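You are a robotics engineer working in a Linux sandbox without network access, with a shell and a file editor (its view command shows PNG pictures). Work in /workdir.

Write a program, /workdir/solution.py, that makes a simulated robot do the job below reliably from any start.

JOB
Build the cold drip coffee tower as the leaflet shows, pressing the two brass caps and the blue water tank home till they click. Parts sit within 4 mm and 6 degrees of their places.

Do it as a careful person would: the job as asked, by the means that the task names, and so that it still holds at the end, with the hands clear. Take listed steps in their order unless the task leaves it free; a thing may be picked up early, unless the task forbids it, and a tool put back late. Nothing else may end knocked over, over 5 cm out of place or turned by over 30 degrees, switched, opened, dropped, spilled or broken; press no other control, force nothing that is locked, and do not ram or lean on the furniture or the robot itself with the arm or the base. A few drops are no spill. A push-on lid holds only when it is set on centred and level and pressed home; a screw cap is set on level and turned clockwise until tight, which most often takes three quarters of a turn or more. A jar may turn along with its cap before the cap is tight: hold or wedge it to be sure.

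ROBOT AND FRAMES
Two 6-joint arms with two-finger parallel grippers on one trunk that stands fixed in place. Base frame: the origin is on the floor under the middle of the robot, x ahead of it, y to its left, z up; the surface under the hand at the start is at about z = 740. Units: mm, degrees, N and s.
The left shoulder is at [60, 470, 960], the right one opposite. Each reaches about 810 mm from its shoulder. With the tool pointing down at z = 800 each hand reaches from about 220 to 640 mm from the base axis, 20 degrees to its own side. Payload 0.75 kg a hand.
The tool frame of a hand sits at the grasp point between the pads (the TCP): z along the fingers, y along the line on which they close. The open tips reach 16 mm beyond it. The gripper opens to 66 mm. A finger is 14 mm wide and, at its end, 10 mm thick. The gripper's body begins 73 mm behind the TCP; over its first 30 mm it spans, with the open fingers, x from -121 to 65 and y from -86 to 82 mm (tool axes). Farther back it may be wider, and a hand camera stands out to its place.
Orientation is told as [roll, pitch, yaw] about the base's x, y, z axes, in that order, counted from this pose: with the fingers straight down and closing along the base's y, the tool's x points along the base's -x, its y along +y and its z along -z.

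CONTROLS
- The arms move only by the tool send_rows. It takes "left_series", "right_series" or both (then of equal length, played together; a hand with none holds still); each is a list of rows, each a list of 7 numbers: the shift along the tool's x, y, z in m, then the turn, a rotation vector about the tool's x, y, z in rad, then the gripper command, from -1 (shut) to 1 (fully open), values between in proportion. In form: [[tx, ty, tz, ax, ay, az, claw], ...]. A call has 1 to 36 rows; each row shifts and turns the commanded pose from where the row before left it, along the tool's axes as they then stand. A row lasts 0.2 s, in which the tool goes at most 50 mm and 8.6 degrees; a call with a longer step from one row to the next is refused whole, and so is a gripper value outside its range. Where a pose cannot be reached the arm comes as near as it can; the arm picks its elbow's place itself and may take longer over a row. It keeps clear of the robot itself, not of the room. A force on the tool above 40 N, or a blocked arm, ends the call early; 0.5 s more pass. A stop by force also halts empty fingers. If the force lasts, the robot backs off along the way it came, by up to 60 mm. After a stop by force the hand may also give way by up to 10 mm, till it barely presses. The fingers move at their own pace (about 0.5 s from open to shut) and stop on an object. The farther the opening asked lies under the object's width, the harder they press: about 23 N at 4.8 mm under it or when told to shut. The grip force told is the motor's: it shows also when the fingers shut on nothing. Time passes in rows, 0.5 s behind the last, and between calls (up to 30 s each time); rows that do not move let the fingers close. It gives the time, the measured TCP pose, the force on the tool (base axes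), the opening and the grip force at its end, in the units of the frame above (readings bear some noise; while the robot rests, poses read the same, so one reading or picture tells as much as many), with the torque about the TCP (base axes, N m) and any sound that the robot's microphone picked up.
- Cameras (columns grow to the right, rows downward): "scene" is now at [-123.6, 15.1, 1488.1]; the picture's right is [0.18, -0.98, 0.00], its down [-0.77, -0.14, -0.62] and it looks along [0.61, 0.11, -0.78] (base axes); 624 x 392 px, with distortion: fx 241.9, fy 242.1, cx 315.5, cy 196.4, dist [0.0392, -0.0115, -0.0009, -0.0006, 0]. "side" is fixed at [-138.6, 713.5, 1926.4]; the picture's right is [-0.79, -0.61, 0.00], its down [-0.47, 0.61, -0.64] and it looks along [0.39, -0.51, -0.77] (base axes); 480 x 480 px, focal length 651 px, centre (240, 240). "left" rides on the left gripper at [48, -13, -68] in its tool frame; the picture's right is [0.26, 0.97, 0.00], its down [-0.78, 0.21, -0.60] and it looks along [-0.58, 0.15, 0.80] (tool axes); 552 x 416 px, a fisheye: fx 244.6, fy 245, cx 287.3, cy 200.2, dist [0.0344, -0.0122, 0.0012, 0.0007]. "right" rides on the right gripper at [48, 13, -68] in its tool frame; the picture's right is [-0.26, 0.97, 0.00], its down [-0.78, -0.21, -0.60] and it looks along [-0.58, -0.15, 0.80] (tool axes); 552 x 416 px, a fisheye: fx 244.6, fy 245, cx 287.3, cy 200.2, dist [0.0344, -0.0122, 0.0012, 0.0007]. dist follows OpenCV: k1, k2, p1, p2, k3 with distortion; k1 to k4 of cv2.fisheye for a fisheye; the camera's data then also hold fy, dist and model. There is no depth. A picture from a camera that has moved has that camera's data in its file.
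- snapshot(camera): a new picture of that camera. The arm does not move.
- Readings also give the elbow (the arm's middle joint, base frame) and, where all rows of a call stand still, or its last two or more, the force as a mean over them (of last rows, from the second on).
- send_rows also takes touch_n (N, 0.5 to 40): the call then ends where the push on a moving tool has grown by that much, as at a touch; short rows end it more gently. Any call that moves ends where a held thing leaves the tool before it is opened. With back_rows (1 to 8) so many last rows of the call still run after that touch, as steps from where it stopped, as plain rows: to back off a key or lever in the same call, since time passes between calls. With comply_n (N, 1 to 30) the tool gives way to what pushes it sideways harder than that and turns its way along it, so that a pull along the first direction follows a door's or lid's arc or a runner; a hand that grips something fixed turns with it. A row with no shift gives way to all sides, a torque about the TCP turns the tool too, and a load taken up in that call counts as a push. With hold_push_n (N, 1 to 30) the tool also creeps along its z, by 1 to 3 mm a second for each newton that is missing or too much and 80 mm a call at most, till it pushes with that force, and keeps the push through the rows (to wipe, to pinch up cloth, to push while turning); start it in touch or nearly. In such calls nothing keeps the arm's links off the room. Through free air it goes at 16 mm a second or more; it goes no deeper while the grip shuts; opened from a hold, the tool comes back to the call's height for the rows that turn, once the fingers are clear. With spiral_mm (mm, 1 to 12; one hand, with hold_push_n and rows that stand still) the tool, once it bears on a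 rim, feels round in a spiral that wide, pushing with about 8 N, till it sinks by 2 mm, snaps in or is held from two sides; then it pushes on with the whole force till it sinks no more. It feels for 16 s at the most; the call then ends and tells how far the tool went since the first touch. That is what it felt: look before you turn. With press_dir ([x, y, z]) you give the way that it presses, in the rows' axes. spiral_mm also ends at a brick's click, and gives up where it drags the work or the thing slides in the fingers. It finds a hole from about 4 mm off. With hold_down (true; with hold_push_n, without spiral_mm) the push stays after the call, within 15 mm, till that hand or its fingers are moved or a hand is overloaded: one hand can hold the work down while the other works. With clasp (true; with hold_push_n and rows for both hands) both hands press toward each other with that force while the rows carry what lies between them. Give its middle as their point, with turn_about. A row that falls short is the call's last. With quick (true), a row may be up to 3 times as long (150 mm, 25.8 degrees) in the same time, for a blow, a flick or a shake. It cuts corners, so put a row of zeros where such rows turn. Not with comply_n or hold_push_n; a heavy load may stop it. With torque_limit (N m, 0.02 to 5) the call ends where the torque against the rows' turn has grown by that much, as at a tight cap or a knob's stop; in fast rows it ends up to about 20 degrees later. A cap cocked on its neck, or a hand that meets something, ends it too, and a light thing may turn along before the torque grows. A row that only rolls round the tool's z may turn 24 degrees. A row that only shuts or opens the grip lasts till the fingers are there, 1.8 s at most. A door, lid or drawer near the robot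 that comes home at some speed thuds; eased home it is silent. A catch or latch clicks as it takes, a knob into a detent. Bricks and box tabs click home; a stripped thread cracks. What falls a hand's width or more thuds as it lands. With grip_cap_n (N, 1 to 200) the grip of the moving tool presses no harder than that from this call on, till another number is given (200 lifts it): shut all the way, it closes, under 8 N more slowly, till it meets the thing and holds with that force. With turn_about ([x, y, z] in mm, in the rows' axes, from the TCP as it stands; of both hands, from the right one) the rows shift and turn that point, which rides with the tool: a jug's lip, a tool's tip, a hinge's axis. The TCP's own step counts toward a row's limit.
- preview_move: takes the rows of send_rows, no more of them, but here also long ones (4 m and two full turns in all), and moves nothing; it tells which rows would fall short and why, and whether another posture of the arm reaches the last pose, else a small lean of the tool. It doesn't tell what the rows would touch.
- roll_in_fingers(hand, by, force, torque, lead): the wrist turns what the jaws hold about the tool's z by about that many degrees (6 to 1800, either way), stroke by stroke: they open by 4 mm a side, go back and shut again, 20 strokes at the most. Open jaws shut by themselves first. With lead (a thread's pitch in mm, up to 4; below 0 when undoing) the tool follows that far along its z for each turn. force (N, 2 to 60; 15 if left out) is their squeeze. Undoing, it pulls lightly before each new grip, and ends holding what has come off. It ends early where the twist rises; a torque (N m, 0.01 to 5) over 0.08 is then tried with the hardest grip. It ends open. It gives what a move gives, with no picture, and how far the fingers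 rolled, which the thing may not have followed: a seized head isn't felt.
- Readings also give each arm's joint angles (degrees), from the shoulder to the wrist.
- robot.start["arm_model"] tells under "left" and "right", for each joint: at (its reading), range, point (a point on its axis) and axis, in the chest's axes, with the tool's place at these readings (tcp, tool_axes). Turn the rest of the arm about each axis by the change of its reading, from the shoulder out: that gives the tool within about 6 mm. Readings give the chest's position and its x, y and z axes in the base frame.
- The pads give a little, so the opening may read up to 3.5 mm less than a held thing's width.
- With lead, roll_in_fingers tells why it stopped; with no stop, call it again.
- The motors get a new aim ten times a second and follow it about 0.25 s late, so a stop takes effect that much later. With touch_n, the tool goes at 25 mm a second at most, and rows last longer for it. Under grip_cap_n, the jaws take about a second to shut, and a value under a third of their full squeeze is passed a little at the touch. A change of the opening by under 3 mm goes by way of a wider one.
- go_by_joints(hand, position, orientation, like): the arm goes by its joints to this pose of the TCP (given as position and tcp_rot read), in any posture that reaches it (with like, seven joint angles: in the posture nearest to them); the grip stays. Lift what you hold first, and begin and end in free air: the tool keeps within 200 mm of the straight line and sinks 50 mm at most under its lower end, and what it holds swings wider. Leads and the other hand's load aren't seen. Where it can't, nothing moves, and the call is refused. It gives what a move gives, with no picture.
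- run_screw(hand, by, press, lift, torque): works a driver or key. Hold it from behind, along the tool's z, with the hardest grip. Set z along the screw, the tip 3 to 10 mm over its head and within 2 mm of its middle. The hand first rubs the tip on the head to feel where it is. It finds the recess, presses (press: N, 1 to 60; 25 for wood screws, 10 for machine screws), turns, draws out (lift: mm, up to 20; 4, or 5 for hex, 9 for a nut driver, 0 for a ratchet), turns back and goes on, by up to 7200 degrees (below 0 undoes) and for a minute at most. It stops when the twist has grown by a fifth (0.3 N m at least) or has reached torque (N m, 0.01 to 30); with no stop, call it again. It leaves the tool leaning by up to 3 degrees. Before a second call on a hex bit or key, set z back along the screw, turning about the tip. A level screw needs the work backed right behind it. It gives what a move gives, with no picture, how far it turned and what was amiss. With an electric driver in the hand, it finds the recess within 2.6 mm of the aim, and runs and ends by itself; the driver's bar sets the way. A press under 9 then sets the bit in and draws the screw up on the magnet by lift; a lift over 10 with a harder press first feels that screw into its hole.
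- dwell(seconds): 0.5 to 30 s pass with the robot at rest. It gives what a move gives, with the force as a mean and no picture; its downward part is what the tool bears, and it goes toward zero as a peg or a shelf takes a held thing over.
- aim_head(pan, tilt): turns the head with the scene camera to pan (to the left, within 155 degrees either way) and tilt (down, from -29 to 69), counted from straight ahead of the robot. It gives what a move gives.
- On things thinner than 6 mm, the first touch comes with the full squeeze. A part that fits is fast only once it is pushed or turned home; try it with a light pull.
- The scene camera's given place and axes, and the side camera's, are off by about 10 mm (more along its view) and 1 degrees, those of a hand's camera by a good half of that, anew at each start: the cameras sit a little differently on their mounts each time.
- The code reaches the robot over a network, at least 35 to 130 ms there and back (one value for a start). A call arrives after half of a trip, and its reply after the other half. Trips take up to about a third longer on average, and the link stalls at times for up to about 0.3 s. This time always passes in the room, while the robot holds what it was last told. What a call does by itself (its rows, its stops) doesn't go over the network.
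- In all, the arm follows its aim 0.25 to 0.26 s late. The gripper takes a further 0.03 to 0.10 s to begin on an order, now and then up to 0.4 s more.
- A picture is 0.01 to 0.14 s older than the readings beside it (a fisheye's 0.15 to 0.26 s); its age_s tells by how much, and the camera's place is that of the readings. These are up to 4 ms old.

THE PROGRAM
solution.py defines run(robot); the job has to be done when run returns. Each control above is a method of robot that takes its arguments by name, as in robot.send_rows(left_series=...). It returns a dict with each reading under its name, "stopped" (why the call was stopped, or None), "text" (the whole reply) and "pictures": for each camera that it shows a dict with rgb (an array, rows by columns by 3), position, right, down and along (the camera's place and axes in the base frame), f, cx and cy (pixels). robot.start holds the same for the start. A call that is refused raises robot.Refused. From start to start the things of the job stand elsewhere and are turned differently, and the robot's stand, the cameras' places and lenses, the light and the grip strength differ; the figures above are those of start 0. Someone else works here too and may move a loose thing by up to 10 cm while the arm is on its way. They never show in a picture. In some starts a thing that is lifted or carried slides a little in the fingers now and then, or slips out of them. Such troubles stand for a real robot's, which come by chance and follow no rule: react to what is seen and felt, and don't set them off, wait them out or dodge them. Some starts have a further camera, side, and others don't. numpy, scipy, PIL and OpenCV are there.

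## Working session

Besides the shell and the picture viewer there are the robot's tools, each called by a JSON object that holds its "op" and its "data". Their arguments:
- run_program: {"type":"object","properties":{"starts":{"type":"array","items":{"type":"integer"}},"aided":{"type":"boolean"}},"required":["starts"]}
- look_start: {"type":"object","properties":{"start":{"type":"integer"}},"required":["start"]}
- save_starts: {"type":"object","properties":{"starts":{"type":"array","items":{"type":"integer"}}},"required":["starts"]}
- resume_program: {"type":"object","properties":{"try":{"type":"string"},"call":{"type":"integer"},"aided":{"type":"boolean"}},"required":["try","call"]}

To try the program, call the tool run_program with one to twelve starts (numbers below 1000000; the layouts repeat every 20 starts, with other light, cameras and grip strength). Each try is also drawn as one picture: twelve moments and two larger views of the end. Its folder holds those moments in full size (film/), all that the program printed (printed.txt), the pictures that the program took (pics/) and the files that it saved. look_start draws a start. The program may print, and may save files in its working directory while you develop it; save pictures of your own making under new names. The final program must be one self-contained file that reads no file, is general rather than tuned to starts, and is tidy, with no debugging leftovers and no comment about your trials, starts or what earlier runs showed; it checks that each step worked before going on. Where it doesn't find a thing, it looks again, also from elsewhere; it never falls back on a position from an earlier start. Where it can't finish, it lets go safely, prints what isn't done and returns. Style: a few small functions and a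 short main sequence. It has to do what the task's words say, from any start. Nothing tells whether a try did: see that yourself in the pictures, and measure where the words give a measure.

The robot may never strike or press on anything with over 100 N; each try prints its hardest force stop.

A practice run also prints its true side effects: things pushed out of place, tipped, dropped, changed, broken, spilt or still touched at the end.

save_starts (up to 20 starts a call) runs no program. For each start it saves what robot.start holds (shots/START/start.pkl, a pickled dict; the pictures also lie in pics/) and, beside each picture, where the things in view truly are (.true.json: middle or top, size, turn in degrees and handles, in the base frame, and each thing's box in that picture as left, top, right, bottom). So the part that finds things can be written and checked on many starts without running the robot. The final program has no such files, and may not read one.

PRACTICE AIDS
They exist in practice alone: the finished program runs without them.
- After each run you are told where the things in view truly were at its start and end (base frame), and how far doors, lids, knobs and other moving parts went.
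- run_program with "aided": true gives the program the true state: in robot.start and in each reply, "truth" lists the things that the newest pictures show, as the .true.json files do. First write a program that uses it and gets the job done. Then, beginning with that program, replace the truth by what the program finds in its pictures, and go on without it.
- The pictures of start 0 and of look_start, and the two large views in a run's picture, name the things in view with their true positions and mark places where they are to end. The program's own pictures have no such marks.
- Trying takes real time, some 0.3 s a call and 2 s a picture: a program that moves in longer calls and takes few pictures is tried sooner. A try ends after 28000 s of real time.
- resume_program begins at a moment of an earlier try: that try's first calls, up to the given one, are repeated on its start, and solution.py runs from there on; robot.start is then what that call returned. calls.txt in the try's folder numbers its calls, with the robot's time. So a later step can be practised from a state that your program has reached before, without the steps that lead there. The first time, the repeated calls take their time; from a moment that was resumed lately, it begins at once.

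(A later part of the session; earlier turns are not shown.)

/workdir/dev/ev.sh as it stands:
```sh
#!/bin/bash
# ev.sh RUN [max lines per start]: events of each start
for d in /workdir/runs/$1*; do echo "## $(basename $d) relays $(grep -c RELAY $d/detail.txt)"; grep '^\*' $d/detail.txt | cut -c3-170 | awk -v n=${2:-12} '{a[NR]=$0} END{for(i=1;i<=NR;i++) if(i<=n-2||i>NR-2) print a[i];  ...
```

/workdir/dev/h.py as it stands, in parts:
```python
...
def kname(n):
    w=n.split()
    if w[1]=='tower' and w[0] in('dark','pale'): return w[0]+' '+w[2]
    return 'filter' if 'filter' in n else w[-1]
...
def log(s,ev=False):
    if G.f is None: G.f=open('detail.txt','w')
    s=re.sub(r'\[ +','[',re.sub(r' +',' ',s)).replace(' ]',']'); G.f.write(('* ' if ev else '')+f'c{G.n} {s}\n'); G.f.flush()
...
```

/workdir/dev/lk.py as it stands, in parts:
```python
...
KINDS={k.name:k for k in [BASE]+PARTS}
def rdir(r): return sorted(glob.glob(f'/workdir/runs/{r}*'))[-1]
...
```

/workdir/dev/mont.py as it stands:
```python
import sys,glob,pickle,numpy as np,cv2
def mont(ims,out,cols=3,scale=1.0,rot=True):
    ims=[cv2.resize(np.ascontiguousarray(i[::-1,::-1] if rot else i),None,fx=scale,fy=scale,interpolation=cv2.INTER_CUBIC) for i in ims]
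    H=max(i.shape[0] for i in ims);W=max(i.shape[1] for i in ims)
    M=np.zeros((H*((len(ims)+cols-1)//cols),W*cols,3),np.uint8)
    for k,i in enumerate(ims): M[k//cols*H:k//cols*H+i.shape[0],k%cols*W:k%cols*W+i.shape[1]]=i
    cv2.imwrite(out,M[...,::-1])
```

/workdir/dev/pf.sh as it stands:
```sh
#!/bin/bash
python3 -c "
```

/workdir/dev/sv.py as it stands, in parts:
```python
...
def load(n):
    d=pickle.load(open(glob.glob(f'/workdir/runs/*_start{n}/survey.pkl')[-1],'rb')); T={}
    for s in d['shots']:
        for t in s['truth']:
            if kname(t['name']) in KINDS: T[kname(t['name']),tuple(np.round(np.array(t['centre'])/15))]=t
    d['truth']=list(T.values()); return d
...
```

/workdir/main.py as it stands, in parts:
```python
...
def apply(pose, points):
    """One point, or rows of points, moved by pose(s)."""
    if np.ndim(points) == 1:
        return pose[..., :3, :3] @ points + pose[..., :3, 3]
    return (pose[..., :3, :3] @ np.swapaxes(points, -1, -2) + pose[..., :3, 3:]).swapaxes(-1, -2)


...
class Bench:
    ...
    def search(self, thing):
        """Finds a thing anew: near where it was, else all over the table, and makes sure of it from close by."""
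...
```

{"op": "run_program", "data": {"starts": [200,205,211,212], "aided": true}}

```text
start 200: the program ran to its end; ended at 1592 s after 838 calls; force stops 0; side effects: none; picture: runs/022_start200/film.png
truly, at the start (base frame, mm): coffee tower base middle [426.0, -60.0, 759.0], turned -90.0 degrees; dark tower post middle [630.0, 231.0, 811.0], turned -80.0 degrees; pale tower post middle [650.0, 117.0, 802.0], turned -80.0 degrees; dark tower post middle [640.0, 174.0, 811.0], turned -80.0 degrees; pale tower post middle [660.0, 60.0, 802.0], turned -80.0 degrees; dark tower shelf middle [504.0, -349.0, 758.0], turned -90.0 degrees; pale tower shelf middle [594.0, -349.0, 758.0], turned -90.0 degrees; small glass beaker middle [313.0, -185.0, 775.0], turned 157.0 degrees; amber coffee funnel middle [355.0, 420.0, 770.0], turned -51.0 degrees; steel filter disc middle [348.0, 276.0, 754.0], turned -102.0 degrees; white drip dish middle [535.0, 8.0, 748.0], turned 24.0 degrees; brass drip nozzle middle [358.0, -313.0, 753.0], turned 148.0 degrees; wooden tank lid middle [553.0, 127.0, 753.0], turned -175.0 degrees; brass post cap middle [310.0, -64.0, 750.0], turned -24.0 degrees; brass post cap middle [596.0, -111.0, 750.0], turned 174.0 degrees; blue water tank middle [272.0, -365.0, 768.0], turned -112.0 degrees
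truly, at the end (base frame, mm): coffee tower base middle [426.0, -60.0, 759.0], turned -90.0 degrees; dark tower post middle [427.0, -132.0, 819.0], turned -119.0 degrees; pale tower post middle [427.0, -132.0, 911.0], turned -117.0 degrees; dark tower post middle [426.0, 12.0, 819.0], turned -107.0 degrees; pale tower post middle [426.0, 12.0, 911.0], turned -159.0 degrees; dark tower shelf middle [426.0, -59.0, 856.0], turned -90.0 degrees; pale tower shelf middle [427.0, -59.0, 945.0], turned -90.0 degrees; small glass beaker middle [425.0, -61.0, 795.0], turned 153.0 degrees; amber coffee funnel middle [426.0, -59.0, 873.0], turned 171.0 degrees; steel filter disc middle [425.0, -60.0, 880.0], turned 154.0 degrees; white drip dish middle [426.0, -60.0, 904.0], turned 54.0 degrees; brass drip nozzle middle [428.0, -58.0, 948.0], turned 79.0 degrees; wooden tank lid middle [429.0, -58.0, 1033.0], turned 133.0 degrees; brass post cap middle [427.0, -132.0, 960.0], turned -106.0 degrees; brass post cap middle [426.0, 12.0, 960.0], turned -170.0 degrees; blue water tank middle [428.0, -58.0, 991.0], turned -172.0 degrees

start 205: the program ran to its end; ended at 1606 s after 755 calls; force stops 0; side effects: none; picture: runs/022_start205/film.png
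truly, at the start (base frame, mm): coffee tower base middle [481.0, -160.0, 759.0], turned 177.0 degrees; dark tower post middle [692.0, 313.0, 811.0], turned -119.0 degrees; pale tower post middle [636.0, 212.0, 802.0], turned -119.0 degrees; dark tower post middle [664.0, 263.0, 811.0], turned -119.0 degrees; pale tower post middle [608.0, 161.0, 802.0], turned -119.0 degrees; dark tower shelf middle [496.0, -399.0, 758.0], turned -79.0 degrees; pale tower shelf middle [584.0, -381.0, 758.0], turned -79.0 degrees; small glass beaker middle [642.0, 23.0, 775.0], turned -4.0 degrees; amber coffee funnel middle [384.0, 60.0, 770.0], turned 152.0 degrees; steel filter disc middle [401.0, 212.0, 754.0], turned -42.0 degrees; white drip dish middle [488.0, 74.0, 748.0], turned 22.0 degrees; brass drip nozzle middle [306.0, -277.0, 757.0], turned -122.0 degrees; wooden tank lid middle [464.0, 297.0, 753.0], turned 67.0 degrees; brass post cap middle [318.0, -137.0, 750.0], turned 56.0 degrees; brass post cap middle [412.0, -13.0, 750.0], turned 51.0 degrees; blue water tank middle [349.0, -477.0, 776.0], turned 12.0 degrees
truly, at the end (base frame, mm): coffee tower base middle [481.0, -160.0, 759.0], turned 177.0 degrees; dark tower post middle [553.0, -163.0, 819.0], turned -149.0 degrees; pale tower post middle [409.0, -156.0, 911.0], turned 153.0 degrees; dark tower post middle [409.0, -156.0, 819.0], turned -112.0 degrees; pale tower post middle [553.0, -163.0, 911.0], turned 133.0 degrees; dark tower shelf middle [481.0, -160.0, 856.0], turned -3.0 degrees; pale tower shelf middle [482.0, -160.0, 945.0], turned -3.0 degrees; small glass beaker middle [481.0, -161.0, 795.0], turned -43.0 degrees; amber coffee funnel middle [482.0, -160.0, 873.0], turned 136.0 degrees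; steel filter disc middle [483.0, -160.0, 880.0], turned -88.0 degrees; white drip dish middle [482.0, -161.0, 904.0], turned 15.0 degrees; brass drip nozzle middle [482.0, -160.0, 948.0], turned -121.0 degrees; wooden tank lid middle [482.0, -162.0, 1033.0], turned 5.0 degrees; brass post cap middle [409.0, -156.0, 960.0], turned -13.0 degrees; brass post cap middle [553.0, -163.0, 960.0], turned 33.0 degrees; blue water tank middle [482.0, -160.0, 991.0], turned 48.0 degrees

start 211: the program ran to its end; ended at 1703 s after 965 calls; force stops 0; side effects: tower cap1 is still touched; picture: runs/022_start211/film.png
truly, at the start (base frame, mm): coffee tower base middle [431.0, -59.0, 759.0], turned 176.0 degrees; dark tower post middle [666.0, 286.0, 811.0], turned -106.0 degrees; pale tower post middle [634.0, 174.0, 802.0], turned -106.0 degrees; dark tower post middle [650.0, 230.0, 811.0], turned -106.0 degrees; pale tower post middle [618.0, 119.0, 802.0], turned -106.0 degrees; dark tower shelf middle [538.0, -414.0, 758.0], turned -90.0 degrees; pale tower shelf middle [628.0, -415.0, 758.0], turned -90.0 degrees; small glass beaker middle [618.0, -138.0, 775.0], turned 136.0 degrees; amber coffee funnel middle [392.0, 388.0, 770.0], turned 90.0 degrees; steel filter disc middle [483.0, 352.0, 754.0], turned 35.0 degrees; white drip dish middle [592.0, -13.0, 748.0], turned -21.0 degrees; brass drip nozzle middle [450.0, -249.0, 757.0], turned -76.0 degrees; wooden tank lid middle [470.0, 184.0, 753.0], turned 73.0 degrees; brass post cap middle [402.0, -183.0, 750.0], turned 104.0 degrees; brass post cap middle [451.0, -169.0, 750.0], turned -67.0 degrees; blue water tank middle [628.0, -228.0, 776.0], turned -101.0 degrees
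truly, at the end (base frame, mm): coffee tower base middle [431.0, -59.0, 759.0], turned 176.0 degrees; dark tower post middle [359.0, -56.0, 820.0], turned -99.0 degrees; pale tower post middle [359.0, -63.0, 912.0], turned -110.0 degrees; dark tower post middle [503.0, -65.0, 820.0], turned -103.0 degrees; pale tower post middle [503.0, -67.0, 911.0], turned -114.0 degrees; dark tower shelf middle [431.0, -62.0, 857.0], turned 177.0 degrees; pale tower shelf middle [375.0, -132.0, 920.0], turned 103.0 degrees; small glass beaker middle [431.0, -58.0, 795.0], turned -138.0 degrees; amber coffee funnel middle [431.0, -62.0, 873.0], turned 121.0 degrees; steel filter disc middle [431.0, -63.0, 880.0], turned 53.0 degrees; white drip dish middle [431.0, -62.0, 905.0], turned -105.0 degrees; brass drip nozzle middle [450.0, -249.0, 757.0], turned -76.0 degrees; wooden tank lid middle [470.0, 184.0, 753.0], turned 73.0 degrees; brass post cap middle [374.0, -179.0, 750.0], turned 18.0 degrees; brass post cap middle [320.0, -477.0, 1044.0], turned -14.0 degrees; blue water tank middle [628.0, -228.0, 776.0], turned -101.0 degrees

start 212: the program ran to its end; ended at 719 s after 401 calls; force stops 0; side effects: none; picture: runs/022_start212/film.png
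truly, at the start (base frame, mm): coffee tower base middle [400.0, 14.0, 759.0], turned -130.0 degrees; dark tower post middle [527.0, 366.0, 811.0], turned -90.0 degrees; pale tower post middle [526.0, 250.0, 802.0], turned -90.0 degrees; dark tower post middle [527.0, 308.0, 811.0], turned -90.0 degrees; pale tower post middle [526.0, 192.0, 802.0], turned -90.0 degrees; dark tower shelf middle [503.0, -321.0, 758.0], turned -95.0 degrees; pale tower shelf middle [593.0, -329.0, 758.0], turned -95.0 degrees; small glass beaker middle [665.0, 59.0, 775.0], turned -82.0 degrees; amber coffee funnel middle [574.0, 29.0, 770.0], turned 34.0 degrees; steel filter disc middle [340.0, 428.0, 754.0], turned 94.0 degrees; white drip dish middle [354.0, 238.0, 748.0], turned 85.0 degrees; brass drip nozzle middle [507.0, -165.0, 757.0], turned 76.0 degrees; wooden tank lid middle [675.0, 165.0, 753.0], turned -6.0 degrees; brass post cap middle [355.0, -465.0, 750.0], turned 113.0 degrees; brass post cap middle [451.0, -151.0, 750.0], turned -63.0 degrees; blue water tank middle [349.0, -211.0, 776.0], turned -65.0 degrees
truly, at the end (base frame, mm): coffee tower base middle [400.0, 14.0, 759.0], turned -130.0 degrees; dark tower post middle [446.0, 69.0, 820.0], turned -122.0 degrees; pale tower post middle [524.0, 249.0, 802.0], turned -89.0 degrees; dark tower post middle [354.0, -41.0, 820.0], turned -124.0 degrees; pale tower post middle [525.0, 192.0, 802.0], turned -89.0 degrees; dark tower shelf middle [400.0, 15.0, 857.0], turned -130.0 degrees; pale tower shelf middle [593.0, -329.0, 758.0], turned -95.0 degrees; small glass beaker middle [401.0, 13.0, 795.0], turned -7.0 degrees; amber coffee funnel middle [574.0, 29.0, 770.0], turned 34.0 degrees; steel filter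 disc middle [340.0, 428.0, 754.0], turned 94.0 degrees; white drip dish middle [354.0, 238.0, 748.0], turned 85.0 degrees; brass drip nozzle middle [507.0, -165.0, 757.0], turned 76.0 degrees; wooden tank lid middle [675.0, 165.0, 753.0], turned -6.0 degrees; brass post cap middle [355.0, -465.0, 750.0], turned 113.0 degrees; brass post cap middle [451.0, -151.0, 750.0], turned -63.0 degrees; blue water tank middle [349.0, -211.0, 776.0], turned -65.0 degrees
```

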